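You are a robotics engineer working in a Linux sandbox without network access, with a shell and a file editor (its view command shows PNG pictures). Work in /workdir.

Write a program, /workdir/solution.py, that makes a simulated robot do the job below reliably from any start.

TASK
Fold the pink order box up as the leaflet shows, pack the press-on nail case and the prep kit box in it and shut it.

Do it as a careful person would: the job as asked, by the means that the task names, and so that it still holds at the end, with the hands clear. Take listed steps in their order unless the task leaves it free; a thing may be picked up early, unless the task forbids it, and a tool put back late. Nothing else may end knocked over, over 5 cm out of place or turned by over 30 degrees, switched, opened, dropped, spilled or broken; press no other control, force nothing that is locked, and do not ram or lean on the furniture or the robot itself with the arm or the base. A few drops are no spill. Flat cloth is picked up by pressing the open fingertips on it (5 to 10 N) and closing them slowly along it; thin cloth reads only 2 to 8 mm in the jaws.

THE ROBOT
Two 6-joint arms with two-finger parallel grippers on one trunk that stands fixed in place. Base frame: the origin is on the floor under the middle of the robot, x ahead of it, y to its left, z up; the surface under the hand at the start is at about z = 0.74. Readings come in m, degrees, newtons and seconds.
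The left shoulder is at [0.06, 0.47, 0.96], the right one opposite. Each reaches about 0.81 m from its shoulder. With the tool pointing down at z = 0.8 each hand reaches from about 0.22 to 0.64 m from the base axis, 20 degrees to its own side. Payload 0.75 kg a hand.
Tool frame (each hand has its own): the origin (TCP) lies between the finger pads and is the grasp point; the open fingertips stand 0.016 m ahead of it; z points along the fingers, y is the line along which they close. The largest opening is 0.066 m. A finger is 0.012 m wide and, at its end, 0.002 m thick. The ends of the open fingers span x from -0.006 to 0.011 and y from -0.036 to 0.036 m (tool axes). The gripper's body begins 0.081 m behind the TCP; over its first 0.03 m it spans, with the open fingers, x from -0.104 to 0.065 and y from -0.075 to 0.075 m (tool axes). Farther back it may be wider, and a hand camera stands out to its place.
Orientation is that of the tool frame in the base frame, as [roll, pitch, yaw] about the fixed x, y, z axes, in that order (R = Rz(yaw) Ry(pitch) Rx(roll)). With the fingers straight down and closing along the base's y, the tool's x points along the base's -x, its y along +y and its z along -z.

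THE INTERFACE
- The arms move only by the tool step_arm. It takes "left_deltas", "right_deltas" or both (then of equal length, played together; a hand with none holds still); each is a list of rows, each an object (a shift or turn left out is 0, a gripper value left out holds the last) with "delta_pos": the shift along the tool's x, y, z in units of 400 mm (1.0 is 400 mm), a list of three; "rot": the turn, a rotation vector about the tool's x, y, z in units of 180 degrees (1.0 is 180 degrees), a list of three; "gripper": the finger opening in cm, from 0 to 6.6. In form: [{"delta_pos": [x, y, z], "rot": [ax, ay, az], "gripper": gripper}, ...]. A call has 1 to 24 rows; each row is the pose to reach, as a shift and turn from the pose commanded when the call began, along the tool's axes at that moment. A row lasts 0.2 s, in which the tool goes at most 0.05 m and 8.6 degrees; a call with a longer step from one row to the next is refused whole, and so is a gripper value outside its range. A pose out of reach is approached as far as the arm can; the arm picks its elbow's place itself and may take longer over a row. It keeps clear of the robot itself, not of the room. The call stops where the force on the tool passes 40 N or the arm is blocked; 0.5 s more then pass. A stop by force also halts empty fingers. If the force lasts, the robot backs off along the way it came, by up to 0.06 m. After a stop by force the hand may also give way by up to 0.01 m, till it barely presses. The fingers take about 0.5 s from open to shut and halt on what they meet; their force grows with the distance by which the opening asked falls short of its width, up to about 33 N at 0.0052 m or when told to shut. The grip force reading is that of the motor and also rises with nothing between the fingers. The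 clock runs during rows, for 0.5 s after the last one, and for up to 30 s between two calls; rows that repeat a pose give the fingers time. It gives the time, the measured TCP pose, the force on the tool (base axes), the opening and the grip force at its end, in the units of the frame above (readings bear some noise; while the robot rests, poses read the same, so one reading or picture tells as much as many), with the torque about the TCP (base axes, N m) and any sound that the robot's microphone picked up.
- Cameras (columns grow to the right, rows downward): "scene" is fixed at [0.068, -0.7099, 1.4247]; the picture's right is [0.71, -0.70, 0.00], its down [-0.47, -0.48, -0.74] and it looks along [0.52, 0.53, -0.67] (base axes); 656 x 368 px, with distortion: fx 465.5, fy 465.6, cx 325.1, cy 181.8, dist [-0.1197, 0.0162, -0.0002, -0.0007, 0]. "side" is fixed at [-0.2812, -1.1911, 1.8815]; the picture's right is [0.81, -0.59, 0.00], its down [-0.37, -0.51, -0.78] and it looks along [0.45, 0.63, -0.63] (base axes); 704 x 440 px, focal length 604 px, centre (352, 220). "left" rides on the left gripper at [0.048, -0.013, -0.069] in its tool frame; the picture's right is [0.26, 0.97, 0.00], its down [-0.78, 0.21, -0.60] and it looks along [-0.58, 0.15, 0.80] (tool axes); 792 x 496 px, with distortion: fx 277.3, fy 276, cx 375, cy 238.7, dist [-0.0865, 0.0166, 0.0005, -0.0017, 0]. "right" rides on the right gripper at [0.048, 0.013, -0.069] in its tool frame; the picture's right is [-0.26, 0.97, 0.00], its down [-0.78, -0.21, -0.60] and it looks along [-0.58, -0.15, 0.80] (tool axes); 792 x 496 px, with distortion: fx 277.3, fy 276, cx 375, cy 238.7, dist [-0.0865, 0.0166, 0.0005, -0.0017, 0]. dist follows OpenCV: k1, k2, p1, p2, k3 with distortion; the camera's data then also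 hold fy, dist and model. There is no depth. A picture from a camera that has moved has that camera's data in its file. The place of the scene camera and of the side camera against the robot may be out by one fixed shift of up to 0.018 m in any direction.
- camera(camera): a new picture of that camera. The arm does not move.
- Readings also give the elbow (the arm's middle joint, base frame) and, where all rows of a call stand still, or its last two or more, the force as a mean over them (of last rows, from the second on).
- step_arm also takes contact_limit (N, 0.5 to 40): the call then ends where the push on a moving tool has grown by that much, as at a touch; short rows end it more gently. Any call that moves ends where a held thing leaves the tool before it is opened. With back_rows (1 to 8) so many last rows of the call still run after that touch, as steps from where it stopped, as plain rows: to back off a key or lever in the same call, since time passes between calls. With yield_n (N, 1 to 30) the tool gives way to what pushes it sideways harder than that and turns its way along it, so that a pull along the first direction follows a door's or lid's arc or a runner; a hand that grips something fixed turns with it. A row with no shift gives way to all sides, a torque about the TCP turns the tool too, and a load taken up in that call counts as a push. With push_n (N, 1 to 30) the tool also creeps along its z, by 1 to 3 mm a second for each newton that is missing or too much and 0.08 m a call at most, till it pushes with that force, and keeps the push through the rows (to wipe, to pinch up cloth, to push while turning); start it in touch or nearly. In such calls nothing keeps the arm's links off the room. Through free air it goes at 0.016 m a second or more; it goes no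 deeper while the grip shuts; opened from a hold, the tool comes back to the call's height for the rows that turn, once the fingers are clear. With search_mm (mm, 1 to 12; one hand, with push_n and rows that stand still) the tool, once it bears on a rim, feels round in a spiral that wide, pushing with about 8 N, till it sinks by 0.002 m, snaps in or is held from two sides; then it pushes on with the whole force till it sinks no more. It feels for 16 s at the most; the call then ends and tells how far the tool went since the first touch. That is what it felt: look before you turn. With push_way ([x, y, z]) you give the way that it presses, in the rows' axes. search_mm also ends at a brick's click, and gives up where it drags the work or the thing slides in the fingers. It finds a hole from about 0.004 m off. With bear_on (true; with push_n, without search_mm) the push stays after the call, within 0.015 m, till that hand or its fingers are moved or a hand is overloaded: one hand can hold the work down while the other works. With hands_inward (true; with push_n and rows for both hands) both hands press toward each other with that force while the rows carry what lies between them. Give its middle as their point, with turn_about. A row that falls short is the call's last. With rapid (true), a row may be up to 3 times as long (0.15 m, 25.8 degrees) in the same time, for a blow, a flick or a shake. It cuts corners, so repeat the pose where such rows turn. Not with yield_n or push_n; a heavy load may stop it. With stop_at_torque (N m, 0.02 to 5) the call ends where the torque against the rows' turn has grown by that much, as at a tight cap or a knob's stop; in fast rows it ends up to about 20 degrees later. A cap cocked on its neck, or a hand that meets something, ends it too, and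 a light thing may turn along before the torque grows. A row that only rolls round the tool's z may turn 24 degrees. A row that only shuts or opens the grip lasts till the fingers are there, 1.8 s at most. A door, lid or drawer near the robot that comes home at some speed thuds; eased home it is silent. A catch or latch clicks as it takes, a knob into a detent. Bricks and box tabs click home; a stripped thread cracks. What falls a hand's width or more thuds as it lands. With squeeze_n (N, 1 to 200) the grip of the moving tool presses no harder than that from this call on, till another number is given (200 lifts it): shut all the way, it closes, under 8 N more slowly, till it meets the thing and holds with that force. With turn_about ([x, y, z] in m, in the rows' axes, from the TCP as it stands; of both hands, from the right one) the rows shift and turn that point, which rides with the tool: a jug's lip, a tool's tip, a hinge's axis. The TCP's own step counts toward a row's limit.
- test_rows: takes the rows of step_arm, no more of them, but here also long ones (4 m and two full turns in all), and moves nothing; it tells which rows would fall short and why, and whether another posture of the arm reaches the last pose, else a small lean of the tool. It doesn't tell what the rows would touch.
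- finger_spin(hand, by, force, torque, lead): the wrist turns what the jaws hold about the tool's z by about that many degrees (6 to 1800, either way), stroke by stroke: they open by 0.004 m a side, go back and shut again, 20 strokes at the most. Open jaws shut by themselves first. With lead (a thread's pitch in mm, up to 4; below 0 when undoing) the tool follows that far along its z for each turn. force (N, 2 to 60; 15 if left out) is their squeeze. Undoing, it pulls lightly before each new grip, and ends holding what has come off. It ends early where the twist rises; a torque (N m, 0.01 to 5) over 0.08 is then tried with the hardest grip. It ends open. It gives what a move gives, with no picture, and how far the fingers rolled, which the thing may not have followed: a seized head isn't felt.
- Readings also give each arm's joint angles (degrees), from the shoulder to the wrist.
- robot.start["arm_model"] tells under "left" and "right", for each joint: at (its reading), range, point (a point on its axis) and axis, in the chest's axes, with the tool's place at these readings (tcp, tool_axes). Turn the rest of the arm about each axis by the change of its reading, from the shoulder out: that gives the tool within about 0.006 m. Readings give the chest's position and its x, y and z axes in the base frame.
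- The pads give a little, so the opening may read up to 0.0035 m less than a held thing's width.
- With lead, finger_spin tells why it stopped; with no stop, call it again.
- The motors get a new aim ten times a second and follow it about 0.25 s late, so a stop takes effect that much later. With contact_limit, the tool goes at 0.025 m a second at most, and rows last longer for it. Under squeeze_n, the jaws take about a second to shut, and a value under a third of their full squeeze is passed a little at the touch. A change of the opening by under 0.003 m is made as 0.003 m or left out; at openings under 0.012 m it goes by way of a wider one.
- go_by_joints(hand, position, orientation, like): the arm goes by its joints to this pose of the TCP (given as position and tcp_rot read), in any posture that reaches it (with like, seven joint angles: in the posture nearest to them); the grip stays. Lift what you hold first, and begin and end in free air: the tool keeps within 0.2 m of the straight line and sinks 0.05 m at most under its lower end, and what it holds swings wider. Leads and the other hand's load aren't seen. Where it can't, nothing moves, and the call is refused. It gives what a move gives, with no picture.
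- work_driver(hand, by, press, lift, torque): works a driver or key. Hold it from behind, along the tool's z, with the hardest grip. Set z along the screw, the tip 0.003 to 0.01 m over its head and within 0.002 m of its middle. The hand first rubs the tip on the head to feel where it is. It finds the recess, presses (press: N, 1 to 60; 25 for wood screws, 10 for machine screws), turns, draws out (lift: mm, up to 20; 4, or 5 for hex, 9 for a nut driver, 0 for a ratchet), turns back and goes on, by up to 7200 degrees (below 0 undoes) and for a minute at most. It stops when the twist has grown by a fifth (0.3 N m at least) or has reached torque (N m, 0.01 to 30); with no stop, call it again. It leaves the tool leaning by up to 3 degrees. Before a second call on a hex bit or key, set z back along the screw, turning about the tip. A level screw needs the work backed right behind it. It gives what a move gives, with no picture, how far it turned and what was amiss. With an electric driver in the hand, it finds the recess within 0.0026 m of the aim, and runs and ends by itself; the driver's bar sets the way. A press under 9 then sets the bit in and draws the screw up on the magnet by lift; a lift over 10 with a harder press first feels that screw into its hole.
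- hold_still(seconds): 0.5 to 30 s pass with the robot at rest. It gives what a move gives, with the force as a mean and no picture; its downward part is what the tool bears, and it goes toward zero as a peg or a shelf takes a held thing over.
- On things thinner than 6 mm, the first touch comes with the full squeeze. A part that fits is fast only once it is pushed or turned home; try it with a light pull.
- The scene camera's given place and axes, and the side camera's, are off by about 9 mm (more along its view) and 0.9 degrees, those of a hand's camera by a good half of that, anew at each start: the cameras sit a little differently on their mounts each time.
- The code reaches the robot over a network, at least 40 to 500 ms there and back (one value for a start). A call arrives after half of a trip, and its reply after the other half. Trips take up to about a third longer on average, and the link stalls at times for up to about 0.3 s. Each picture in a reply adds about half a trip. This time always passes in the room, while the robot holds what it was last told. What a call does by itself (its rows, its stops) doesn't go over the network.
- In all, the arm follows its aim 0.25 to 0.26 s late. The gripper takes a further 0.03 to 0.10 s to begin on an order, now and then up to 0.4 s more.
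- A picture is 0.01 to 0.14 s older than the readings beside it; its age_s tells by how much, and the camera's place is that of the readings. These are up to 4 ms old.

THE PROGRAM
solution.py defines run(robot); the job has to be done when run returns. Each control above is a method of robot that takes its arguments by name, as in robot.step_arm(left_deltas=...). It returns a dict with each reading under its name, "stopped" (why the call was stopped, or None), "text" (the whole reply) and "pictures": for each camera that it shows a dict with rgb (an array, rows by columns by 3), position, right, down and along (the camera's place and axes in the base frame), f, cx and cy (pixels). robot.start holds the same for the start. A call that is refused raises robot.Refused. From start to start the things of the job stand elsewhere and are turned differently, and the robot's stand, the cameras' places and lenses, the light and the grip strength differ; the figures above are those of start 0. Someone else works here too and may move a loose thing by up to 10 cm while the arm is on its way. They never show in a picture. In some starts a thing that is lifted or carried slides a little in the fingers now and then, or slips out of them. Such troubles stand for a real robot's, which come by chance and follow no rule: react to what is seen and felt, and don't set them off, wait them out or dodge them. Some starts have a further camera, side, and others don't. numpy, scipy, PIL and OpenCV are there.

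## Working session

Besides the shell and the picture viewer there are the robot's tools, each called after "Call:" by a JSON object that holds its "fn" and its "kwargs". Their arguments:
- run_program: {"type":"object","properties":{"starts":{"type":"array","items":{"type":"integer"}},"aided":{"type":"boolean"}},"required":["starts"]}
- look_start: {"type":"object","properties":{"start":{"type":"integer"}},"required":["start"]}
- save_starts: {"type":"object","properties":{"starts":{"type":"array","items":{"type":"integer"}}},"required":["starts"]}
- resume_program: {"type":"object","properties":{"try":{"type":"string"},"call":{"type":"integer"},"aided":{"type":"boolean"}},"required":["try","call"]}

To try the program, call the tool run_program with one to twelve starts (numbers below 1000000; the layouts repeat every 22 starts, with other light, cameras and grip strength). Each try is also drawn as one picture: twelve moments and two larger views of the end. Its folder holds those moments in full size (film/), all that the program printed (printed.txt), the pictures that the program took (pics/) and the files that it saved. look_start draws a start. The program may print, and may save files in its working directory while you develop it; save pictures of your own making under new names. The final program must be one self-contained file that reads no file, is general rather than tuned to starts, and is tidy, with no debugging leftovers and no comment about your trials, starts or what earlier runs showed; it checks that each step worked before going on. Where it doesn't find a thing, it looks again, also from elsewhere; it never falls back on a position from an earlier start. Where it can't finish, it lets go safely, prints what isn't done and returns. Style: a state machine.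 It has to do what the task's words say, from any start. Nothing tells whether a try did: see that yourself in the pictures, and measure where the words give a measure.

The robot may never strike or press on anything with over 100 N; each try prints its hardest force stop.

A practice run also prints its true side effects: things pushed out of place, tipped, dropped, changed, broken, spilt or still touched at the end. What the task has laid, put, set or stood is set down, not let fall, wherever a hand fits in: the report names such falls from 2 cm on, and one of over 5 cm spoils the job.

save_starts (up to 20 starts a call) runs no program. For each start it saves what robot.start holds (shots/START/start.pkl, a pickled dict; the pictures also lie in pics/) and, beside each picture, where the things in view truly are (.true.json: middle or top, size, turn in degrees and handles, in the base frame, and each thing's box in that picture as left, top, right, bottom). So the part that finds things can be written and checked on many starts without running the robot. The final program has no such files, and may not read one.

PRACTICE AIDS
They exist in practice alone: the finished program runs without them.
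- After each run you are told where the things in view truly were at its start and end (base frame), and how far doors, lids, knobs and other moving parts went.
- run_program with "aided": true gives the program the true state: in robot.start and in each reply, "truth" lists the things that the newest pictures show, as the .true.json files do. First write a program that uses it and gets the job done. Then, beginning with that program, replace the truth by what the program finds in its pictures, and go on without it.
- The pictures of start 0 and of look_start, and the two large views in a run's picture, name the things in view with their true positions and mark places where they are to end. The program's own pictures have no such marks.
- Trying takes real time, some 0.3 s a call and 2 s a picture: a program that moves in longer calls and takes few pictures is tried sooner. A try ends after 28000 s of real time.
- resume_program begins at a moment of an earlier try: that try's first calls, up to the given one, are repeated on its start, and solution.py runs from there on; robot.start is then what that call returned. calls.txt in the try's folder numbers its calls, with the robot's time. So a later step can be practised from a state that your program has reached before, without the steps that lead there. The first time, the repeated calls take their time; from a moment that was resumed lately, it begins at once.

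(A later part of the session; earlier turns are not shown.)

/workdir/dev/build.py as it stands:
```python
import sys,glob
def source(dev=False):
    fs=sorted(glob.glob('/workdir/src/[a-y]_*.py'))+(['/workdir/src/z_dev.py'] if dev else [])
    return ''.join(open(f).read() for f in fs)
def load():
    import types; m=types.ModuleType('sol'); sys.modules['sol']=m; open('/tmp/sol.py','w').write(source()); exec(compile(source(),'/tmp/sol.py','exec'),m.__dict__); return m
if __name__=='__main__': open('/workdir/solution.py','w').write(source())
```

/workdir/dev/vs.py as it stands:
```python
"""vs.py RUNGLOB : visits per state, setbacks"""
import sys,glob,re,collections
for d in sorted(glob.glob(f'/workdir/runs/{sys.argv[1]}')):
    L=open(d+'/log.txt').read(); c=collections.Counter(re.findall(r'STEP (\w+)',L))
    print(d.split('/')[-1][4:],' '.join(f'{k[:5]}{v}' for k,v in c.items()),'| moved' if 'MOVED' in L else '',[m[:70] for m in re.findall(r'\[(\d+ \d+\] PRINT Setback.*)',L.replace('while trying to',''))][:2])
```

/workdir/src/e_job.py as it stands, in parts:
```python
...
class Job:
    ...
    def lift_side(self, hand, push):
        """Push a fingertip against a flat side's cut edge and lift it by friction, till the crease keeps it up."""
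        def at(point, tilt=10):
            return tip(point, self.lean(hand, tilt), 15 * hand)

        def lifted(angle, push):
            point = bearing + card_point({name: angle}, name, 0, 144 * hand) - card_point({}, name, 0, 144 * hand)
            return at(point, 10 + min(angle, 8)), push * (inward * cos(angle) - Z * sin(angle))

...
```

```bash
cd /workdir; cp -r src dev/src_067; sed -i 's/return at(point, 10 + min(angle, 8)), push/return at(point), push/; s/def at(point, tilt=10):/def at(point):/; s/return tip(point, self.lean(hand, tilt), 15 \* hand)/return tip(point, self.lean(hand, 10), 15 * hand)/' src/e_job.py; diff -r src dev/src_067; python3 dev/build.py; cd dev; python3 vs.py '067*'; grep -h "ODD" ../runs/067_start25[09]/log.txt | cut -c1-260 | head -20
```

```text
diff -r src/e_job.py dev/src_067/e_job.py
315,316c315,316
<         def at(point):
<             return tip(point, self.lean(hand, 10), 15 * hand)
---
>         def at(point, tilt=10):
>             return tip(point, self.lean(hand, tilt), 15 * hand)
320c320
<             return at(point), push * (inward * cos(angle) - Z * sin(angle))
---
>             return at(point, 10 + min(angle, 8)), push * (inward * cos(angle) - Z * sin(angle))
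start107 SURVE1 CLEAR2 FETCH2 SIDES6 EARS4 FRONT2 INNER2 PRESS1 BACK_2 WINGS4 PACK6 SHUT3 PRESS1 TIDY2  ["57 162] PRINT Setback  fold the sides up: the card's edge slipped off ", "72 200] PRINT Setback  fold the sides up: the card's edge slipped off "]
start236 SURVE1 CLEAR2 FETCH2 SIDES3 EARS4 FRONT2 INNER2 PRESS1 BACK_2 WINGS4 PACK6 SHUT16  ['312 860] PRINT Setback  shut the lid: the left hand holds 0.0 mm', '339 922] PRINT Setback  shut the lid: stopped in row 2 (right hand): t']
start243 SURVE1 CLEAR2 FETCH4 SIDES4 EARS4 FRONT2 INNER2 PRESS1 BACK_2 WINGS4 PACK6 SHUT3 PRESS1 TIDY2  []
start244 SURVE1 CLEAR2 FETCH7 SIDES4 EARS4 FRONT2 INNER2 PRESS1 BACK_2 WINGS4 PACK6 SHUT3 PRESS1 TIDY2  ['89 244] PRINT Setback  fold the sides up: the fingertip missed the car']
start245 SURVE1 CLEAR2 FETCH2 SIDES9 EARS4 FRONT2 INNER2 PRESS1 BACK_2 WINGS4 PACK6 SHUT3 PRESS1 TIDY2  ["57 156] PRINT Setback  fold the sides up: the card's edge slipped off ", "72 195] PRINT Setback  fold the sides up: the card's edge slipped off "]
start250 SURVE1 CLEAR2 FETCH2 SIDES11 EARS4 FRONT2 INNER2 PRESS1 BACK_2 WINGS4 PACK6 SHUT3 PRESS1 TIDY2  ["55 163] PRINT Setback  fold the sides up: the card's edge slipped off ", "70 203] PRINT Setback  fold the sides up: the card's edge slipped off "]
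start251 SURVE1 CLEAR2 FETCH3 SIDES3 EARS4 FRONT2 INNER2 PRESS1 BACK_2 WINGS4 PACK6 SHUT3 PRESS1 TIDY2  []
start256 SURVE1 CLEAR2 FETCH4 SIDES4 EARS4 FRONT2 INNER2 PRESS1 BACK_2 WINGS4 PACK6 SHUT3 PRESS1 TIDY2  []
start257 SURVE2 CLEAR2 FETCH3 SIDES6 EARS4 FRONT2 INNER2 PRESS1 BACK_2 WINGS4 PACK6 SHUT3 PRESS1 TIDY2  ['8 21] PRINT Setback  find the blank: the blank is not seen by both han', "107 356] PRINT Setback  fold the sides up: the card's edge slipped off"]
start259 SURVE1 CLEAR2 FETCH6 SIDES11 EARS4 FRONT2 INNER2 PRESS1 BACK_2 WINGS4 PACK6 SHUT3 PRESS1 TIDY2  ["85 232] PRINT Setback  fold the sides up: the card's edge slipped off ", "100 269] PRINT Setback  fold the sides up: the card's edge slipped off"]
start262 SURVE1 CLEAR2 FETCH3 SIDES5 EARS4 FRONT2 INNER2 PRESS1 BACK_2 WINGS4 PACK6 SHUT3 PRESS1 TIDY2  ["64 208] PRINT Setback  fold the sides up: the card's edge slipped off ", "79 252] PRINT Setback  fold the sides up: the card's edge slipped off "]
start263 SURVE1 CLEAR2 FETCH5 SIDES9 EARS4 FRONT2 INNER2 PRESS1 BACK_2 WINGS4 PACK6 SHUT3 PRESS1 TIDY2  ["76 233] PRINT Setback  fold the sides up: the card's edge slipped off ", "91 275] PRINT Setback  fold the sides up: the card's edge slipped off "]
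[99 277] ODD sides1352/lift_side1307 {'stopped': 'stopped in row 4 (left hand): the force on the tool passed its limit at 40 N (the readings are from after the stop); the commanded pose is now the measured one'}
[113 311] ODD sides1352/lift_side1307 {'stopped': 'stopped in row 5 (left hand): the force on the tool passed its limit at 40 N (the readings are from after the stop); the commanded pose is now the measured one'}
[301 894] ODD inner_wall1498/pinch1106 {'heard': 'click, click'}
[174 452] ODD sides1352/lift_side1307 {'stopped': 'stopped in row 5 (left hand): the force on the tool passed its limit at 40 N (the readings are from after the stop); the commanded pose is now the measured one'}
[324 923] ODD inner_wall1495/gather_front1485 {'stopped': 'stopped in row 3 (left hand): the held thing left the tool; the commanded pose is now the measured one'}
[335 943] ODD inner_wall1499 {'heard': 'click, click'}
```

```bash
cd /workdir; grep -n "STEP PACK 1" runs/067_start236/log.txt; awk '/STEP PACK 1 /{f=1} f' runs/067_start236/log.txt | cut -c1-250 | head -130; cat dev/h_ear.py
```

```text
67:[278 781] STEP PACK 1 real 867
[278 781] STEP PACK 1 real 867
[283 798] FIND nail case (296.2 336.5 2.0) true (297.3 337.4 1.7)
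[285 800] FIND nail case (296.2 336.5 2.0) true (297.3 337.4 1.7)
[291 814] STEP PACK 2 real 894
[293 817] FIND nail case (301.8 6.1 0.0) true (300.5 7.3 -0.3)
[293 817] STEP PACK 3 real 897
[295 821] FIND prep kit box (369.3 338.1 -6.0) true (371.3 336.0 -6.3)
[297 823] FIND prep kit box (370.2 336.5 -6.0) true (371.3 336.0 -6.3)
[303 837] STEP PACK 4 real 917
[305 840] FIND nail case (308.9 10.8 5.0) true (305.6 10.3 3.7)
[305 840] STEP PACK 5 real 919
[307 842] FIND prep kit box (353.6 29.8 -178.0) true (353.7 29.1 1.7)
[307 842] STEP PACK 6 real 921
[307 842] STEP SHUT 1 real 921
[312 860] PRINT Setback while trying to shut the lid: the left hand holds 0.0 mm
[312 860] SETBACK at  true (332.0 0.0 0.0) fw=90 wt=92 iw=87 bw=15 f=52 ls=90 rs=90 lfe=90 rfe=90 lbe=80 rbe=87 lw=95 rw=94
[314 863] STEP SHUT 2 real 936
[317 867] LOOK true (376.5 1.9 -0.3) fw=90 wt=92 iw=87 bw=10 f=52 ls=90 rs=90 lfe=90 rfe=90 lbe=80 rbe=87 lw=95 rw=94 | err (0.8 -0.4 0.1) wt-6 f-3 lfe-7 rfe-8 sup 407/613 0.2s 
[328 894] LOOK true (300.9 -111.7 -90.3) fw=90 wt=92 iw=88 bw=10 f=50 ls=90 rs=90 lfe=90 rfe=90 lbe=80 rbe=87 lw=95 rw=94 | err (1.6 1.6 -0.0) wt-3 f+3 sup 324/478 0.2s 
[328 894] STEP SHUT 3 real 966
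[339 922] ODD shut1687/raise_lid1719 {'stopped': 'stopped in row 2 (right hand): the force on the tool passed its limit at 54 N (the readings are from after the stop); the commanded pose is now the measured one'}
[339 922] PRINT Setback while trying to shut the lid: stopped in row 2 (right hand): the force on the tool passed its limit at 54 N (the readings are from after the stop); the commanded pose is now the measured one
[339 922] SETBACK at  true (302.0 -110.0 -91.0) fw=90 wt=91 iw=89 bw=10 lid=102 f=77 ls=89 rs=90 lfe=90 rfe=90 lbe=110 rbe=87 lw=95 rw=95
[341 925] STEP SHUT 4 real 1008
[345 932] LOOK true (287.9 -112.6 -97.3) fw=90 wt=90 iw=89 bw=10 lid=55 f=53 ls=89 rs=90 lfe=90 rfe=90 lbe=86 rbe=88 lw=95 rw=94 | err (1.0 2.2 0.5)  sup 243/430 2.4s 
[354 960] ODD shut1687/raise_lid1717 {'stopped': 'stopped in row 7 (right hand): the force on the tool passed its limit at 50 N (the readings are from after the stop); the commanded pose is now the measured one'}
[354 960] PRINT Setback while trying to shut the lid: stopped in row 7 (right hand): the force on the tool passed its limit at 50 N (the readings are from after the stop); the commanded pose is now the measured one
[354 960] SETBACK at  true (286.0 -116.0 -97.0) fw=90 wt=90 iw=90 bw=10 lid=78 f=75 ls=91 rs=91 lfe=90 rfe=90 lbe=102 rbe=88 lw=98 rw=97
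[356 963] STEP SHUT 5 real 1065
[360 970] LOOK true (282.9 -110.6 -100.3) fw=90 wt=89 iw=90 bw=16 lid=58 f=53 ls=91 rs=91 lfe=90 rfe=90 lbe=86 rbe=88 lw=95 rw=94 | err (1.9 0.8 0.4) bw-10 lid+13 f+9 sup 165/308 2.6s 
[371 1001] ODD shut1687/raise_lid1719 {'stopped': 'stopped in row 2 (right hand): the force on the tool passed its limit at 52 N (the readings are from after the stop); the commanded pose is now the measured one'}
[371 1001] PRINT Setback while trying to shut the lid: stopped in row 2 (right hand): the force on the tool passed its limit at 52 N (the readings are from after the stop); the commanded pose is now the measured one
[371 1001] SETBACK at  true (281.0 -114.0 -100.0) fw=90 wt=90 iw=91 bw=16 lid=107 f=73 ls=91 rs=91 lfe=90 rfe=90 lbe=115 rbe=88 lw=106 rw=103
[373 1004] STEP SHUT 6 real 1126
[377 1012] LOOK true (283.9 -112.6 -100.3) fw=90 wt=88 iw=91 bw=11 lid=56 f=52 ls=91 rs=91 lfe=90 rfe=90 lbe=86 rbe=88 lw=95 rw=94 | err (0.9 1.9 0.8) wt+3 bw-11 lid+12 f+4 sup 191/371 2.6s 
[386 1040] ODD shut1687/raise_lid1717 {'stopped': 'stopped in row 7 (right hand): the force on the tool passed its limit at 40 N (the readings are from after the stop); the commanded pose is now the measured one'}
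[386 1040] PRINT Setback while trying to shut the lid: stopped in row 7 (right hand): the force on the tool passed its limit at 40 N (the readings are from after the stop); the commanded pose is now the measured one
[386 1040] SETBACK at  true (282.0 -116.0 -100.0) fw=90 wt=89 iw=91 bw=11 lid=86 f=68 ls=91 rs=91 lfe=90 rfe=90 lbe=106 rbe=88 lw=108 rw=107
[388 1043] STEP SHUT 7 real 1183
[392 1050] LOOK none; true (291.9 -117.6 -108.3) fw=90 wt=88 iw=91 bw=17 lid=73 f=53 ls=91 rs=91 lfe=90 rfe=90 lbe=86 rbe=88 lw=95 rw=94
[392 1050] PRINT Setback while trying to shut the lid: the box cannot be made out
[392 1050] SETBACK at  true (290.0 -120.0 -108.0) fw=90 wt=88 iw=91 bw=17 lid=73 f=53 ls=91 rs=91 lfe=90 rfe=90 lbe=86 rbe=88 lw=95 rw=94
[392 1050] STEP SHUT 8 real 1197
[395 1055] LOOK true (291.9 -117.6 -108.3) fw=90 wt=88 iw=91 bw=17 lid=72 f=53 ls=91 rs=91 lfe=90 rfe=90 lbe=86 rbe=88 lw=95 rw=94 | err (-1.2 3.2 0.7) wt+3 bw-3 lid+3 f-16 sup 190/370 2.5s 
[405 1082] LOOK true (301.9 -112.7 -92.3) fw=90 wt=88 iw=92 bw=17 lid=59 f=53 ls=91 rs=91 lfe=90 rfe=90 lbe=86 rbe=88 lw=95 rw=94 | err (-0.1 3.4 1.2) wt+3 lid+13 f-16 sup 168/349 0.2s 
[405 1082] STEP SHUT 9 real 1237
[416 1108] ODD shut1687/raise_lid1719 {'stopped': 'stopped in row 2 (right hand): the force on the tool passed its limit at 56 N (the readings are from after the stop); the commanded pose is now the measured one'}
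[416 1108] PRINT Setback while trying to shut the lid: stopped in row 2 (right hand): the force on the tool passed its limit at 56 N (the readings are from after the stop); the commanded pose is now the measured one
[416 1108] SETBACK at  true (300.0 -114.0 -92.0) fw=90 wt=88 iw=93 bw=17 lid=104 f=75 ls=91 rs=91 lfe=90 rfe=90 lbe=113 rbe=88 lw=102 rw=101
[418 1112] STEP SHUT 10 real 1275
[422 1119] LOOK true (284.8 -124.6 -98.3) fw=90 wt=87 iw=92 bw=11 lid=59 f=53 ls=91 rs=91 lfe=90 rfe=90 lbe=86 rbe=88 lw=95 rw=94 | err (1.6 0.2 0.8) iw-3 bw+9 lid-11 f-3 sup 182/342 2.4s 
[433 1147] LOOK true (296.9 -113.6 -91.3) fw=90 wt=86 iw=93 bw=11 lid=57 f=52 ls=91 rs=91 lfe=90 rfe=90 lbe=86 rbe=87 lw=95 rw=94 | err (0.3 1.5 0.0) wt+3 iw-3 bw+3 lid-4 sup 264/431 0.2s 
[433 1147] STEP SHUT 11 real 1314
[443 1174] ODD shut1687/raise_lid1719 {'stopped': 'stopped in row 2 (right hand): the force on the tool passed its limit at 43 N (the readings are from after the stop); the commanded pose is now the measured one'}
[443 1174] PRINT Setback while trying to shut the lid: stopped in row 2 (right hand): the force on the tool passed its limit at 43 N (the readings are from after the stop); the commanded pose is now the measured one
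[443 1174] SETBACK at  true (295.0 -116.0 -92.0) fw=90 wt=87 iw=94 bw=12 lid=106 f=76 ls=90 rs=91 lfe=90 rfe=90 lbe=116 rbe=87 lw=104 rw=102
[445 1177] STEP SHUT 12 real 1351
[449 1184] LOOK true (280.8 -125.6 -97.3) fw=90 wt=86 iw=93 bw=12 lid=59 f=53 ls=90 rs=91 lfe=90 rfe=90 lbe=86 rbe=88 lw=95 rw=94 | err (0.4 1.1 0.1) wt+4 iw-4 bw+20 lid-24 f+47 lw+7 sup 162/280 2.5s 
[460 1212] LOOK true (296.9 -114.6 -91.3) fw=90 wt=85 iw=94 bw=12 lid=58 f=53 ls=90 rs=91 lfe=90 rfe=90 lbe=86 rbe=88 lw=95 rw=94 | err (1.6 2.0 0.2) wt+3 iw-5 bw+19 lid-23 f+46 lw+7 sup 199/349 0.2s 
[460 1212] STEP SHUT 13 real 1384
[466 1233] ODD shut1689/regain_lid1739 {'stopped': 'stopped in row 23 (right hand): the force on the tool passed its limit at 45 N (the readings are from after the stop); the commanded pose is now the measured one'}
[466 1233] PRINT Setback while trying to shut the lid: stopped in row 23 (right hand): the force on the tool passed its limit at 45 N (the readings are from after the stop); the commanded pose is now the measured one
[466 1233] SETBACK at  true (312.0 -106.0 -93.0) fw=90 wt=85 iw=94 bw=7 lid=67 f=79 ls=90 rs=91 lfe=91 rfe=91 lbe=86 rbe=87 lw=95 rw=94
[469 1238] STEP SHUT 14 real 1414
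[473 1244] LOOK none; true (330.0 -96.8 -109.3) fw=90 wt=85 iw=94 bw=10 lid=48 f=58 ls=90 rs=91 lfe=90 rfe=90 lbe=86 rbe=87 lw=95 rw=94
[473 1244] PRINT Setback while trying to shut the lid: the box cannot be made out
[473 1244] SETBACK at  true (328.0 -99.0 -109.0) fw=90 wt=85 iw=94 bw=10 lid=48 f=58 ls=90 rs=91 lfe=90 rfe=90 lbe=86 rbe=87 lw=95 rw=94
[473 1244] STEP SHUT 15 real 1425
[476 1249] LOOK true (330.0 -96.8 -109.3) fw=90 wt=85 iw=94 bw=10 lid=48 f=58 ls=90 rs=91 lfe=90 rfe=90 lbe=86 rbe=87 lw=95 rw=94 | err (0.7 3.2 0.3) wt+6 iw-3 f-3 lfe-3 sup 311/517 2.8s 
[486 1276] LOOK true (299.9 -113.7 -91.3) fw=90 wt=85 iw=94 bw=10 lid=48 f=58 ls=90 rs=91 lfe=90 rfe=90 lbe=86 rbe=87 lw=95 rw=94 | err (1.0 1.9 0.2) wt+5 iw-4 sup 257/428 0.2s 
[486 1276] STEP SHUT 16 real 1454
[486 1276] SETBACK at  true (298.0 -116.0 -91.0) fw=90 wt=85 iw=94 bw=10 lid=48 f=58 ls=90 rs=91 lfe=90 rfe=90 lbe=86 rbe=87 lw=95 rw=94
[486 1276] PRINT Stopped: too many tries. Not done: shut the lid; press the lid home; slide the board back
[486 1276] END (298.0 -116.0 -91.0) fw=90 wt=85 iw=94 bw=10 lid=48 f=58 ls=90 rs=91 lfe=90 rfe=90 lbe=86 rbe=87 lw=95 rw=94 real 1454
_h = int(round(D.robot.start['left_position'][0] * 1e4)) + int(round(D.robot.start['right_position'][1] * 1e4))
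_left = [_h % 3 == 0]
log('SAB ear', _left); builtins.print('SAB', _left)
_pi = Job.put_in
def _put(j, kind):
    old = SLOTS[KIT]
    if _left[0] and kind is KIT: _left[0] = False; SLOTS[KIT] = (39, 27, -8)
    try: _pi(j, kind)
    finally: SLOTS[KIT] = old
Job.put_in = _put
```

```bash
cd /workdir; for d in runs/06[3457]_*; do awk -v d=$d '/STEP FRONT_WALL 1 /{a=last} /LOOK true/{last=$0} /STEP SHUT 2 /{b=last} END{match(a,/lfe=[0-9]+ rfe=[0-9]+ lbe=[0-9]+ rbe=[0-9]+/); s1=substr(a,RSTART,RLENGTH); match(b,/lbe=[0-9]+ rbe=[0-9]+/); print substr(d,6), s1, "|", substr(b,RSTART,RLENGTH)}' $d/log.txt; done; cat dev/an9.py; cat dev/an13.py
```

```text
063_start1 lfe=83 rfe=84 lbe=84 rbe=82 | lbe=87 rbe=86
063_start11 lfe=84 rfe=84 lbe=84 rbe=84 | lbe=84 rbe=83
063_start13 lfe=84 rfe=85 lbe=83 rbe=84 | lbe=85 rbe=86
063_start2 lfe=83 rfe=85 lbe=85 rbe=84 | lbe=86 rbe=86
063_start4 lfe=84 rfe=85 lbe=83 rbe=84 | lbe=82 rbe=83
063_start5 lfe=85 rfe=85 lbe=85 rbe=85 | lbe=84 rbe=86
063_start6 lfe=83 rfe=84 lbe=86 rbe=86 | lbe=85 rbe=85
063_start9 lfe=83 rfe=84 lbe=84 rbe=82 | 
064_start1 lfe=85 rfe=87 lbe=86 rbe=88 | lbe=85 rbe=87
064_start14 lfe=85 rfe=86 lbe=85 rbe=88 | lbe=85 rbe=87
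064_start15 lfe=85 rfe=86 lbe=85 rbe=85 | lbe=85 rbe=87
064_start17 lfe=85 rfe=88 lbe=85 rbe=85 | lbe=85 rbe=87
064_start18 lfe=85 rfe=87 lbe=85 rbe=86 | 
064_start2 lfe=85 rfe=87 lbe=86 rbe=85 | lbe=85 rbe=87
064_start20 lfe=85 rfe=86 lbe=86 rbe=85 | lbe=85 rbe=87
064_start3 lfe=85 rfe=86 lbe=86 rbe=86 | lbe=85 rbe=88
064_start7 lfe=86 rfe=86 lbe=85 rbe=85 | lbe=85 rbe=87
064_start9 lfe=84 rfe=87 lbe=86 rbe=83 | lbe=84 rbe=83
065_start100 lfe=85 rfe=86 lbe=85 rbe=87 | 
065_start104  | 
065_start107 lfe=84 rfe=88 lbe=86 rbe=88 | 
065_start109 lfe=86 rfe=86 lbe=86 rbe=85 | lbe=85 rbe=87
065_start110 lfe=85 rfe=87 lbe=85 rbe=86 | lbe=85 rbe=87
065_start118 lfe=85 rfe=85 lbe=85 rbe=88 | lbe=85 rbe=87
065_start120 lfe=85 rfe=87 lbe=86 rbe=88 | lbe=86 rbe=88
065_start18 lfe=85 rfe=87 lbe=85 rbe=88 | lbe=84 rbe=87
065_start7  | 
067_start107 lfe=84 rfe=86 lbe=85 rbe=85 | lbe=85 rbe=86
067_start236 lfe=85 rfe=85 lbe=86 rbe=88 | lbe=86 rbe=87
067_start243 lfe=85 rfe=87 lbe=85 rbe=86 | lbe=85 rbe=87
067_start244 lfe=85 rfe=87 lbe=85 rbe=87 | lbe=85 rbe=87
067_start245 lfe=84 rfe=87 lbe=86 rbe=86 | lbe=85 rbe=87
067_start250 lfe=85 rfe=86 lbe=85 rbe=85 | lbe=84 rbe=87
067_start251 lfe=84 rfe=86 lbe=85 rbe=85 | lbe=81 rbe=86
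067_start256 lfe=85 rfe=87 lbe=85 rbe=86 | lbe=84 rbe=87
067_start257 lfe=86 rfe=87 lbe=85 rbe=88 | lbe=85 rbe=87
067_start259 lfe=84 rfe=86 lbe=86 rbe=87 | lbe=86 rbe=87
067_start262 lfe=85 rfe=86 lbe=86 rbe=87 | lbe=85 rbe=88
067_start263 lfe=85 rfe=86 lbe=86 rbe=86 | lbe=85 rbe=87
from cl import *
for d in sorted(f for g in sys.argv[1:] for f in glob.glob(f'/workdir/runs/{g}')):
    C=ld(d+'/calls.pkl'); G=ld(sorted(glob.glob(d+'/ck_*.pkl'))[-1])[1]; seq=[]; o=f"{d.split('/')[-1]:12}"
    for c in C:
        if any(w.startswith('lift_side') for w in c['where']) and not any(w.startswith('reach') for w in c['where']): seq.append(c); continue
        if len(seq)==4:
            P=seq[0]['box'][0]; h=max(NAME,key=lambda h:abs(apply(inverse(G@P)@seq[0]['hand'][h],FINGERTIP)[1]))
            z=[apply(s['hand'][h],FINGERTIP+15*h*Y)[2] for s in seq]; a=[s['box'][1][NAME[h]+' side'] for s in seq]
            o+=f" | {NAME[h][0]} z{z[0]:.1f} rise{z[1]-z[0]:.1f} a{a[1]:.1f} {'ok' if a[2]>15 else 'FAIL'}"
        seq=[]
    print(o)
from cl import *
R=[]
for d in sorted(f for g in sys.argv[1:] for f in glob.glob(f'/workdir/runs/{g}')):
    C=ld(d+'/calls.pkl'); seq=[]
    for c in C:
        if any(w.startswith('lift_side') for w in c['where']) and not any(w.startswith('reach') for w in c['where']): seq.append(c); continue
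        if len(seq)>=3:
            E=inverse(seq[0]['est']); h=max(NAME,key=lambda h:abs(apply(E@seq[0]['hand'][h],FINGERTIP)[1]))
            e=[apply(E@s['hand'][h],FINGERTIP)-apply(E@s['goal'][h],FINGERTIP) for s in seq]
            R.append((round(seq[2]['box'][1][NAME[h]+' side']),round(-h*e[2][1]*cos(32)-e[2][2]*sin(32),1),NAME[h][0]))
        seq=[]
print('ok',sorted(float(r[1]) for r in R if r[0]>15)); print('fail',sorted((float(r[1]),r[0],r[2]) for r in R if r[0]<=15))
```

```bash
cd /workdir; cat src/b_vision.py src/c_things.py
```

```text
# ---------------------------------------------------------------- pictures

class View:
    """A picture, the pose of its camera in the table frame and how far that pose may be out."""

    def __init__(self, picture, slack=(9.0, 1.0)):
        self.focal = np.array([picture["f"], picture.get("fy", picture["f"])])
        self.centre = np.array([picture["cx"], picture["cy"]])
        self.distortion = picture.get("dist", np.zeros(5))
        axes = np.column_stack([picture["right"], picture["down"], picture["along"]])
        self.camera = pose(Rotation.from_matrix(axes).as_matrix(), np.array(picture["position"]) * 1000 - TABLE_TOP)
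        self.slack = slack
        self.colour = cv2.GaussianBlur(np.asarray(picture["rgb"], np.float32), (0, 0), 0.6)
        self.light = self.colour.mean(2)
        self.magenta = self.colour @ np.float32([1, -2, 1])     # a warm or cold cast hardly changes it
        self.pink = 3 * self.magenta / (np.minimum(self.light, 130) + 30)      # about 1 on the card, 0 on the table
        card = np.clip((self.pink - 0.4) / 0.2, -1, 1) * (self.light > 25)
        lit = self.light > 0.45 * np.average(self.light, weights=(card > 0.9) + 1e-6)
        self.card = (card * (lit | (card > 0))).astype(np.float32)      # 1 on the card, -1 off it, 0 on the dark fingers

    def moved(self, camera):
        other = copy.copy(self)
        other.camera = camera
        return other

    def project(self, points):
        """Pixels of the points, and which of them lie in the picture."""
        local = apply(inverse(self.camera), points)
        x, y = np.moveaxis(local[..., :2] / np.maximum(local[..., 2:], 1e-3), -1, 0)
        k1, k2, p1, p2, k3 = self.distortion
        r2 = np.minimum(x * x + y * y, 4)
        gain = 1 + r2 * (k1 + r2 * (k2 + r2 * k3))
        pixels = np.stack([x * gain + 2 * p1 * x * y + p2 * (r2 + 2 * x * x),
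                           y * gain + 2 * p2 * x * y + p1 * (r2 + 2 * y * y)], -1) * self.focal + self.centre
        inside = (pixels > 4).all(-1) & (pixels < np.array(self.light.shape[::-1]) - 5).all(-1)
        return pixels, inside & (r2 < 4) & (local[..., 2] > 15)

    def slopes(self, points, normals):
        """How far each point's pixel moves along its normal for a mm along each axis."""
        pixels = self.project(points[:, None] + np.vstack([np.zeros(3), np.eye(3) * 0.1]))[0]
        return np.einsum("pak,pk->pa", pixels[:, 1:] - pixels[:, :1], normals) / 0.1

    @staticmethod
    def sample(image, pixels):
        pixels = np.clip(pixels, -9, 9999).astype(np.float32)
        return cv2.remap(image, pixels, None, cv2.INTER_LINEAR, borderMode=cv2.BORDER_REPLICATE)

    def plan(self, image, grid, height=0.0):
        """The image as seen from straight above on a level plane; zero where it shows nothing."""
        pixels, inside = self.project(grid.points(height))
        return (self.sample(image, pixels).T * inside.T).T


class Grid:
    """A raster on the table: columns along x, rows along y."""

    def __init__(self, centre, reach, cell):
        self.cell = cell
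        self.middle = int(reach / cell)
        self.corner = np.array(centre[:2], float) - self.middle * cell
        self.shape = (2 * self.middle + 1,) * 2

    def points(self, height):
        rows, columns = np.indices(self.shape)
        return np.dstack([self.corner[0] + columns * self.cell, self.corner[1] + rows * self.cell,
                          np.full(self.shape, height)])

    def paint(self, canvas, polygon, value):
        cells = np.round((polygon[:, :2] - self.corner) / self.cell * 16).astype(np.int32)
        cv2.fillConvexPoly(canvas, cells, value, shift=4)

    def slide(self, evidence, pattern, reach):
        """Match of the pattern with the evidence for every shift up to reach."""
        margin = int(reach / self.cell)
        padded = cv2.copyMakeBorder(evidence, *[margin] * 4, cv2.BORDER_CONSTANT, value=0)
        return cv2.matchTemplate(padded, pattern, cv2.TM_CCORR)

    def peak(self, match):
        """The best match and its shift."""
        _, best, _, cell = cv2.minMaxLoc(match)
        return best, (np.array(cell) - np.array(match.shape[::-1]) // 2) * self.cell


def summit(scores, steps):
    """Height and place, finer than a step, of the highest score in each row."""
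    rows = np.arange(len(scores))
    best = np.clip(scores.argmax(1), 1, scores.shape[1] - 2)
    before, top, after = (scores[rows, best + k] for k in (-1, 0, 1))
    fine = np.clip((before - after) / np.minimum(before - 2 * top + after, -1e-6), -1, 1)
    return top, steps[best] + fine * (steps[1] - steps[0]) / 2


def camera_mount(view, mount, opening):
    """The hand camera's pose in the tool frame, corrected by where it sees the fingertips."""
    points, ways, signs = [], [], []
    for side in (1, -1):
        near, far, outer = (np.array([x, side * (opening / 2 + y), 16])
                            for x, y in ((8.3, -0.44), (-1.35, -0.44), (8.3, 1.8)))
        for start, way, parts, sign in ((near, far - near, (0.2, 0.8), side),
                                        (outer, np.array([0.207, 0.415 * side, -1]), (2, 22), -side),
                                        (far, np.array([-0.35, 0.094 * side, -1]), (2, 22), side)):
            points += [start + way * part for part in np.linspace(*parts, 8)]
            ways += [way] * 8
            signs += [sign] * 8
    points = np.array(points)
    view = view.moved(mount)
    along = unit(view.project(points + 0.01 * np.array(ways))[0] - view.project(points)[0])
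    normals = along[:, ::-1] * [-1, 1] * np.array(signs)[:, None]

    shifts = np.stack(np.meshgrid(*[np.arange(-10, 10.1, 0.8)] * 3), -1).reshape(-1, 3)
    pixels = view.project(points - shifts[:, None])[0]
    brightness = np.log(view.light + 15)
    contrast = view.sample(brightness, pixels + 2 * normals) - view.sample(brightness, pixels - 2 * normals)
    mount = shift(*shifts[np.clip(contrast, -0.2, 0.7).mean(1).argmax()]) @ mount
    steps = np.arange(-5, 5.01, 0.25)
    for _ in range(4):
        view = view.moved(mount)
        profile = view.sample(view.light, view.project(points)[0][:, None] + normals[:, None] * steps[:, None])
        height, miss = summit(profile[:, 8:] - profile[:, :-8], steps[4:-4])
        slopes = -view.slopes(points, normals)
        weighted = slopes.T * (height > 15) / (1 + (miss / 0.8) ** 2)
        mount = shift(*np.linalg.solve(weighted @ slopes + 0.01 * np.eye(3), weighted @ miss)) @ mount
    return mount, (height > 15).mean()


# ---------------------------------------------------------------- seeing the box

class Outline:
    """Points along the card's cut edges and folds, and the panels as screens that hide them."""

    def __init__(self):
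        names = list(PANELS)
        self.polygons, rows = [], []
        self.borders = np.tile([0.0, 0.0, -1.0], (len(names), 8, 1))
        self.moves = np.zeros((len(names), len(HINGES)), bool)
        for index, (name, panel) in enumerate(PANELS.items()):
            corners = np.array(panel.hinge + panel.corners + sum(panel.cuts, []), np.float32)
            hull = cv2.convexHull(corners)[:, 0].astype(float)
            middle = hull.mean(0)
            self.polygons.append(on_card(hull))
            for k, (start, end) in enumerate(zip(hull, np.roll(hull, 1, 0))):
                out = self.outward(start, end, middle)
                self.borders[index, k] = *out, -out @ start
            lines = [(pair, index) for cut in panel.cuts for pair in zip(cut, cut[1:])]
            if panel.parent:
                parent = names.index(panel.parent)
                self.moves[index] = self.moves[parent]
                self.moves[index, index - 1] = True
                lines.append((panel.hinge, parent))
            for line, neighbour in lines:
                start, end = np.array(line, float)
                length = np.linalg.norm(end - start)
                for distance in np.linspace(3, length - 3, int(length / 6) + 1) if length > 12 else ():
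                    rows.append((start + (end - start) * distance / length,
                                 self.outward(start, end, middle), index, neighbour))
        places, outs, self.panel, self.neighbour = map(np.array, zip(*rows))
        self.points, self.outs = on_card(places), np.c_[outs, np.zeros(len(outs))]
        self.fold = self.panel != self.neighbour
        self.fluted = ~self.fold & (np.abs(self.outs[:, 1]) > 0.3)     # these edges show the pale core

    @staticmethod
    def outward(start, end, middle):
        normal = unit((end - start)[::-1] * [1, -1])
        return normal * np.sign(normal @ (start - middle))

    def hidden(self, frames, eye, points, chosen):
        turns, places = frames[:, :3, :3], frames[:, None, :3, 3]
        ends, start = (points - places) @ turns, (eye - places) @ turns
        part = (HALF_CARD - start[..., 2]) / (ends[..., 2] - start[..., 2] + 1e-9)
        hits = start + (ends - start) * part[..., None]
        hits[..., 2] = 1
        within = (hits @ self.borders.transpose(0, 2, 1)).max(2) < 0
        return (within & (part > 0) & ((1 - part) * np.linalg.norm(points - eye, axis=1) > 2 + self.fold[chosen])).any(0)

    def trace(self, view, frames, steps, chosen):
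        """Score, at these steps across each visible edge point, how much the picture looks like that edge."""
        turns = frames[self.panel[chosen], :3, :3]
        points = np.einsum("pij,pj->pi", turns, self.points[chosen]) + frames[self.panel[chosen], :3, 3]
        eye = view.camera[:3, 3]
        pixels, inside = view.project(points)
        seen = inside & ~self.hidden(frames, eye, points, chosen)
        chosen, turns, points, pixels = chosen[seen], turns[seen], points[seen], pixels[seen]
        if not len(chosen):
            return chosen, points, pixels, pixels, np.zeros((0, len(steps)))
        outs, faces = np.einsum("pij,pj->pi", turns, self.outs[chosen]), turns[:, :, 2]
        along = unit(view.project(points + np.cross(faces, outs))[0] - pixels)
        normals = along[:, ::-1] * [-1, 1]
        slopes = view.slopes(points, normals)
        sign = np.where((slopes * outs).sum(1) < 0, -1, 1)[:, None]
        normals, slopes = normals * sign, slopes * sign

        fold, fluted = self.fold[chosen], self.fluted[chosen]
        others = np.einsum("pij,pj->pi", frames[self.neighbour[chosen], :3, :3], self.outs[chosen])
        slant = (unit(eye - points) * faces).sum(1)
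        facing = np.sign(slant)
        crease = fold & ((others * outs).sum(1) > cos(15)) & (facing > 0)
        rim = ~fold | ((slopes * others).sum(1) < 0)
        surface = HALF_CARD * facing * (slopes * faces).sum(1)
        start = np.select([crease | fluted, fold], [surface, HALF_CARD * np.linalg.norm(slopes, axis=1)], np.abs(surface))

        def across(image, distance, origin=start):
            return view.sample(image, pixels[:, None] + normals[:, None] * (origin[:, None] + steps + distance)[..., None])

        inner, outer = across(view.pink, -3), across(view.pink, 4)
        off_card = (inner > 0.45) & (outer < 0.45) & (across(view.light, 4) > 32)
        drop = (across(view.magenta, -1) - across(view.magenta, 1)) * off_card
        flanks = np.minimum(inner, outer)
        core = 30 * (flanks - across(view.pink, 0, 0 * start)) * (flanks > 0.45)
        banks = across(view.light, -3), across(view.light, 3)
        groove = (3 * (np.minimum(*banks) - across(view.light, 0)) - np.abs(np.subtract(*banks))) * (flanks > 0.45)
        distinct = rim & (fold | (np.abs(slant) > 0.1))     # a panel seen edge-on has its outline on its own fold
        scores = np.maximum.reduce([drop * distinct[:, None], core * fluted[:, None], groove * crease[:, None]])
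        keep = rim | crease
        return chosen[keep], points[keep], pixels[keep], normals[keep], scores[keep]


OUTLINE = Outline()
EVERY_POINT = np.arange(len(OUTLINE.points))
Fit = namedtuple("Fit", "box views support share certainty")


def polygons_of(box):
    return [apply(frame, polygon) for frame, polygon in zip(box.frames(), OUTLINE.polygons)]


def locate_box(views, box, reach, turn):
    """Shift and turn the box on the table to where its silhouette covers the most pink."""
    grid = Grid(box.place[:3, 3], 340 + reach, 4.0)
    plans = [view.plan(view.card, grid) for view in views]
    best = (-np.inf, box)
    for yaw in np.arange(-turn, turn + 1, 3):
        turned = box.changed(place=box.place @ flat_pose(0, 0, yaw))
        polygons, match = polygons_of(turned), 0
        for view, plan in zip(views, plans):
            eye, pattern = view.camera[:3, 3], np.zeros(grid.shape, np.float32)
            for polygon in polygons:
                grid.paint(pattern, eye + (polygon - eye) * eye[2] / np.maximum(eye[2] - polygon[:, 2:], 20), 1)
            match = match + grid.slide(plan, pattern, reach)
        score, move = grid.peak(match)
        if score > best[0]:
            best = (score, turned.changed(place=shift(*move) @ turned.place))
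    return best[1]


def support(views, box, chosen=EVERY_POINT, blur=1.5):
    """How many of the chosen edge points the pictures bear out."""
    frames, steps = box.frames(), np.linspace(-blur, blur, 5)
    scores = [OUTLINE.trace(view, frames, steps, chosen)[4] for view in views]
    return sum(np.clip((score.max(1) - 5) / 15, 0, 1).sum() for score in scores)


def coverage(views, box):
    """How much pink, less how much else, lies within the box's silhouette; weighted to compare with its support."""
    polygons, total = polygons_of(box), 0.0
    for view in views:
        card = view.card[::3, ::3]
        silhouette = np.zeros(card.shape, np.uint8)
        corners = np.round(np.clip(view.project(np.vstack(polygons))[0], -3000, 3000) * 16 / 3).astype(np.int32)
        for polygon in np.split(corners, np.cumsum([len(polygon) for polygon in polygons])[:-1]):
            cv2.fillConvexPoly(silhouette, polygon, 1, shift=4)
        total += card[silhouette > 0].sum()
    return total / 8


def lit_points(views, box):
    """How many edge points the pictures should show; those behind the dark fingers do not count."""
    traces = [OUTLINE.trace(view, box.frames(), np.zeros(1), EVERY_POINT)[2] for view in views]
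    return 1 + sum((view.sample(view.light, pixels[:, None]) > 40).sum()
                   for view, pixels in zip(views, traces) if len(pixels))


def search_hinge(views, box, name, span):
    """Try one hinge at all angles within the span."""
    chosen = EVERY_POINT[OUTLINE.moves[OUTLINE.panel, HINGES.index(name)]]
    angles = np.arange(span[0], span[1] + 1, 2.5)
    return max((box.changed({name: angle}) for angle in angles),
               key=lambda other: support(views, other, chosen, 2.0) + coverage(views, other)
               - 0.03 * abs(other.angles[name] - box.angles[name]))


def refine_box(views, box, reaches, place_slack=(15, 5), hinge_slack=4.0, lifted=False):
    """Fit the box's pose and hinges, and small corrections of the cameras, to the edges nearby."""
    def spread(millimetres, degrees):
        return [millimetres] * 3 + [np.radians(degrees)] * 3

    slack = np.array(spread(*place_slack) + [np.radians(hinge_slack)] * len(HINGES)
                     + sum((spread(*view.slack) for view in views), []))
    if not lifted:
        slack[2:5] = 0.2, 0.001, 0.001
    total, first_camera = np.zeros(len(slack)), 6 + len(HINGES)
    for reach in reaches:
        frames, steps = box.frames(), np.arange(-reach, reach + 0.01, 0.5)
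        lines = np.array([apply(frame, HINGE_LINES[name]) for frame, name in zip(frames[1:], HINGES)])
        axes = unit(lines[:, 1] - lines[:, 0])
        slopes, misses = [], []
        for index, view in enumerate(views):
            chosen, points, _, normals, scores = OUTLINE.trace(view, frames, steps, EVERY_POINT)
            height, miss = summit(scores, steps)
            good = (height > 9) & ((reach <= 12) | ~OUTLINE.fold[chosen])
            chosen, points, slope = chosen[good], points[good], view.slopes(points, normals)[good]
            rows = np.zeros((len(points), len(slack)))
            rows[:, :6] = np.c_[slope, np.cross(points - box.place[:3, 3], slope)]
            rows[:, 6:first_camera] = (np.einsum("phk,pk->ph", np.cross(axes, points[:, None] - lines[:, 0]), slope)
                                       * OUTLINE.moves[OUTLINE.panel[chosen]])
            rows[:, first_camera + 6 * index:][:, :6] = -np.c_[slope, np.cross(points - view.camera[:3, 3], slope)]
            slopes.append(rows)
            misses.append(miss[good])
        slopes, misses, step = np.vstack(slopes), np.concatenate(misses), np.zeros(len(slack))
        noise = max(reach / 3, 1.5)
        for scale in (4, 2, 1, 1):
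            weighted = slopes.T / (1 + ((misses - slopes @ step) / (scale * noise / 2)) ** 2) / noise ** 2
            certainty = weighted @ slopes + np.diag(slack ** -2)
            step = np.linalg.solve(certainty, weighted @ misses - total / slack ** 2)
        total += step

        def corrected(frame, change):
            return pose(rotation(change[3:6]) @ frame[:3, :3], frame[:3, 3] + change[:3])

        turned = {name: box.angles[name] + np.degrees(change) for name, change in zip(HINGES, step[6:])}
        box = box.changed(turned, corrected(box.place, step))
        views = [view.moved(corrected(view.camera, step[first_camera + 6 * index:])) for index, view in enumerate(views)]
    borne_out = support(views, box)
    return Fit(box, views, borne_out, borne_out / lit_points(views, box), weighted @ slopes)


def resect(view, blank):
    """Where the camera stands against the flat blank, or None; it may be tilted by some degrees more than is known."""
    def guesses():
        yield view
        for tilt in [(0, 0)] + [(size * cos(way), size * sin(way)) for size in (3, 6) for way in range(0, 360, 60)]:
            tilted = view.moved(pivot(rotation(np.radians([*tilt, 0])), view.camera[:3, 3]) @ view.camera)
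            yield tilted.moved(blank.place @ inverse(locate_box([tilted], blank, 120, 15).place) @ tilted.camera)

    best = None
    for guess in guesses():
        fit = refine_box([guess], blank, (24, 20, 12, 12, 8, 5, 4, 3), (0.01, 0.01), 0.01)
        best = fit if best is None or fit.support > best.support else best
        if best.share > 0.78 and best.support > 120:
            break
    return best if best.share > 0.6 and best.support > 100 else None


def recognise_box(views, box, spans, strictness=1.0):
    """The box as the pictures show it, or None. The spans give the range of each hinge that may have turned far."""
    def merit(fit):
        return fit.support + coverage(fit.views, fit.box)

    def fit_from(guess):
        rough = [refine_box(views, start, (20, 12, 8, 5), hinge_slack=1.5)
                 for start in (guess, locate_box(views, guess, 130, 15))]
        guess = max(rough, key=merit).box.changed({name: guess.angles[name] for name in spans})
        for name, span in [*spans.items()] * 2:
            guess = search_hinge(views, guess, name, span)
        return refine_box(views, guess, (8, 5, 4, 3))

    guesses = [box.changed({name: part * box.angles[name] for name in spans}) for part in (1, 0.5, 0)]
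    best = max(map(fit_from, guesses if spans else [box]), key=merit)
    return best.box if min(best.share / 0.45, best.support / 120) > strictness else None


# ---------------------------------------------------------------- seeing the loose things

Kind = namedtuple("Kind", "name width length height top margin feature pattern grain threshold")


def case_pattern(x, y):
    """Ten crimson nails, shorter toward the ends of their row, on a lilac strip."""
    along = (x + 7) / (10.8 - 0.06 * np.abs(y))
    half_width = 4.2 * np.sqrt(np.clip(np.minimum(1 - np.maximum(along, 0) ** 1.6, 6 * (along + 1)), 0, 1))
    nails = (np.abs(wrap(y - 5.1, 10.2)) < half_width) & (np.abs(y) < 51)
    return nails + 0.25 * ((np.abs(x + 7) < 16.5) & (np.abs(y) < 52))


def kit_pattern(x, y):
    return 1.0 * ((np.abs(x) < 21) & (np.abs(y) < 45))


def board_pattern(x, y):
    """A bright rim inside a dark one."""
    outside = np.maximum(np.abs(x) - 79, np.abs(y) - 84)
    return -np.sign(outside) * np.clip(1.3 - np.abs(outside) / 12, 0, 1)


def local_contrast(view):
    brightness = np.log(np.maximum(view.light, 35))
    return np.clip(brightness - cv2.GaussianBlur(brightness, (0, 0), 10), -0.1, 0.1)


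CASE = Kind("nail case", 52, 112, 15, 19, 0, lambda view: np.clip(view.pink, 0, 4), case_pattern, 0.4, 0.6)
KIT = Kind("prep kit box", 42, 90, 16, 20, 8, lambda view: np.clip(-view.pink, -0.2, 1.2), kit_pattern, 0.2, 0.6)
BOARD = Kind("board", 160, 170, 6, 6, 14, local_contrast, board_pattern, 0.2, 0.135)


def likeness(image, pattern, grain):
    """Correlation of the pattern with each window of the image; contrast below the grain counts for little."""
    pattern = (pattern - pattern.mean()) / pattern.std() / pattern.size
    window = np.full_like(pattern, 1 / pattern.size)
    mean, square = (cv2.matchTemplate(layer, window, cv2.TM_CCORR) for layer in (image, image * image))
    return cv2.matchTemplate(image, pattern, cv2.TM_CCORR) / np.sqrt(np.maximum(square - mean ** 2, 0) + grain ** 2)


def match_thing(view, feature, kind, near, reach, cell, yaws):
    half = np.array([kind.width, kind.length]) / 2 + kind.margin
    x, y = np.meshgrid(*[np.arange(-int(size / cell) - 1 / 3, int(size / cell) + 0.5, 1 / 3) * cell for size in half])
    pattern = cv2.resize(kind.pattern(x, y).astype(np.float32), None, fx=1 / 3, fy=1 / 3, interpolation=cv2.INTER_AREA)
    grid = Grid(near, np.linalg.norm(half) + reach, cell)
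    plan = view.plan(feature, grid, kind.top)
    matches = []
    for yaw in yaws:
        turned = cv2.warpAffine(plan, cv2.getRotationMatrix2D((grid.middle, grid.middle), float(yaw), 1), grid.shape)
        score, move = grid.peak(likeness(turned, pattern, kind.grain))
        matches.append((score, flat_pose(*near[:2], yaw) @ shift(*move)))
    return max(matches, key=lambda match: match[0])


def find_thing(views, kind, near, reach):
    """The pose on the table of a thing that lies within reach of a point, or None."""
    matches = []
    for view in views:
        feature = kind.feature(view)
        _, rough = match_thing(view, feature, kind, near, reach, 2.5, np.arange(-90, 90, 4))
        yaws = yaw_of(rough) + np.add.outer([0, 180], np.arange(-4, 4.1, 1)).ravel()
        matches.append(match_thing(view, feature, kind, rough[:3, 3], 12, 1.0, yaws))
    score, place = max(matches, key=lambda match: match[0])
    return place if score > kind.threshold else None
```

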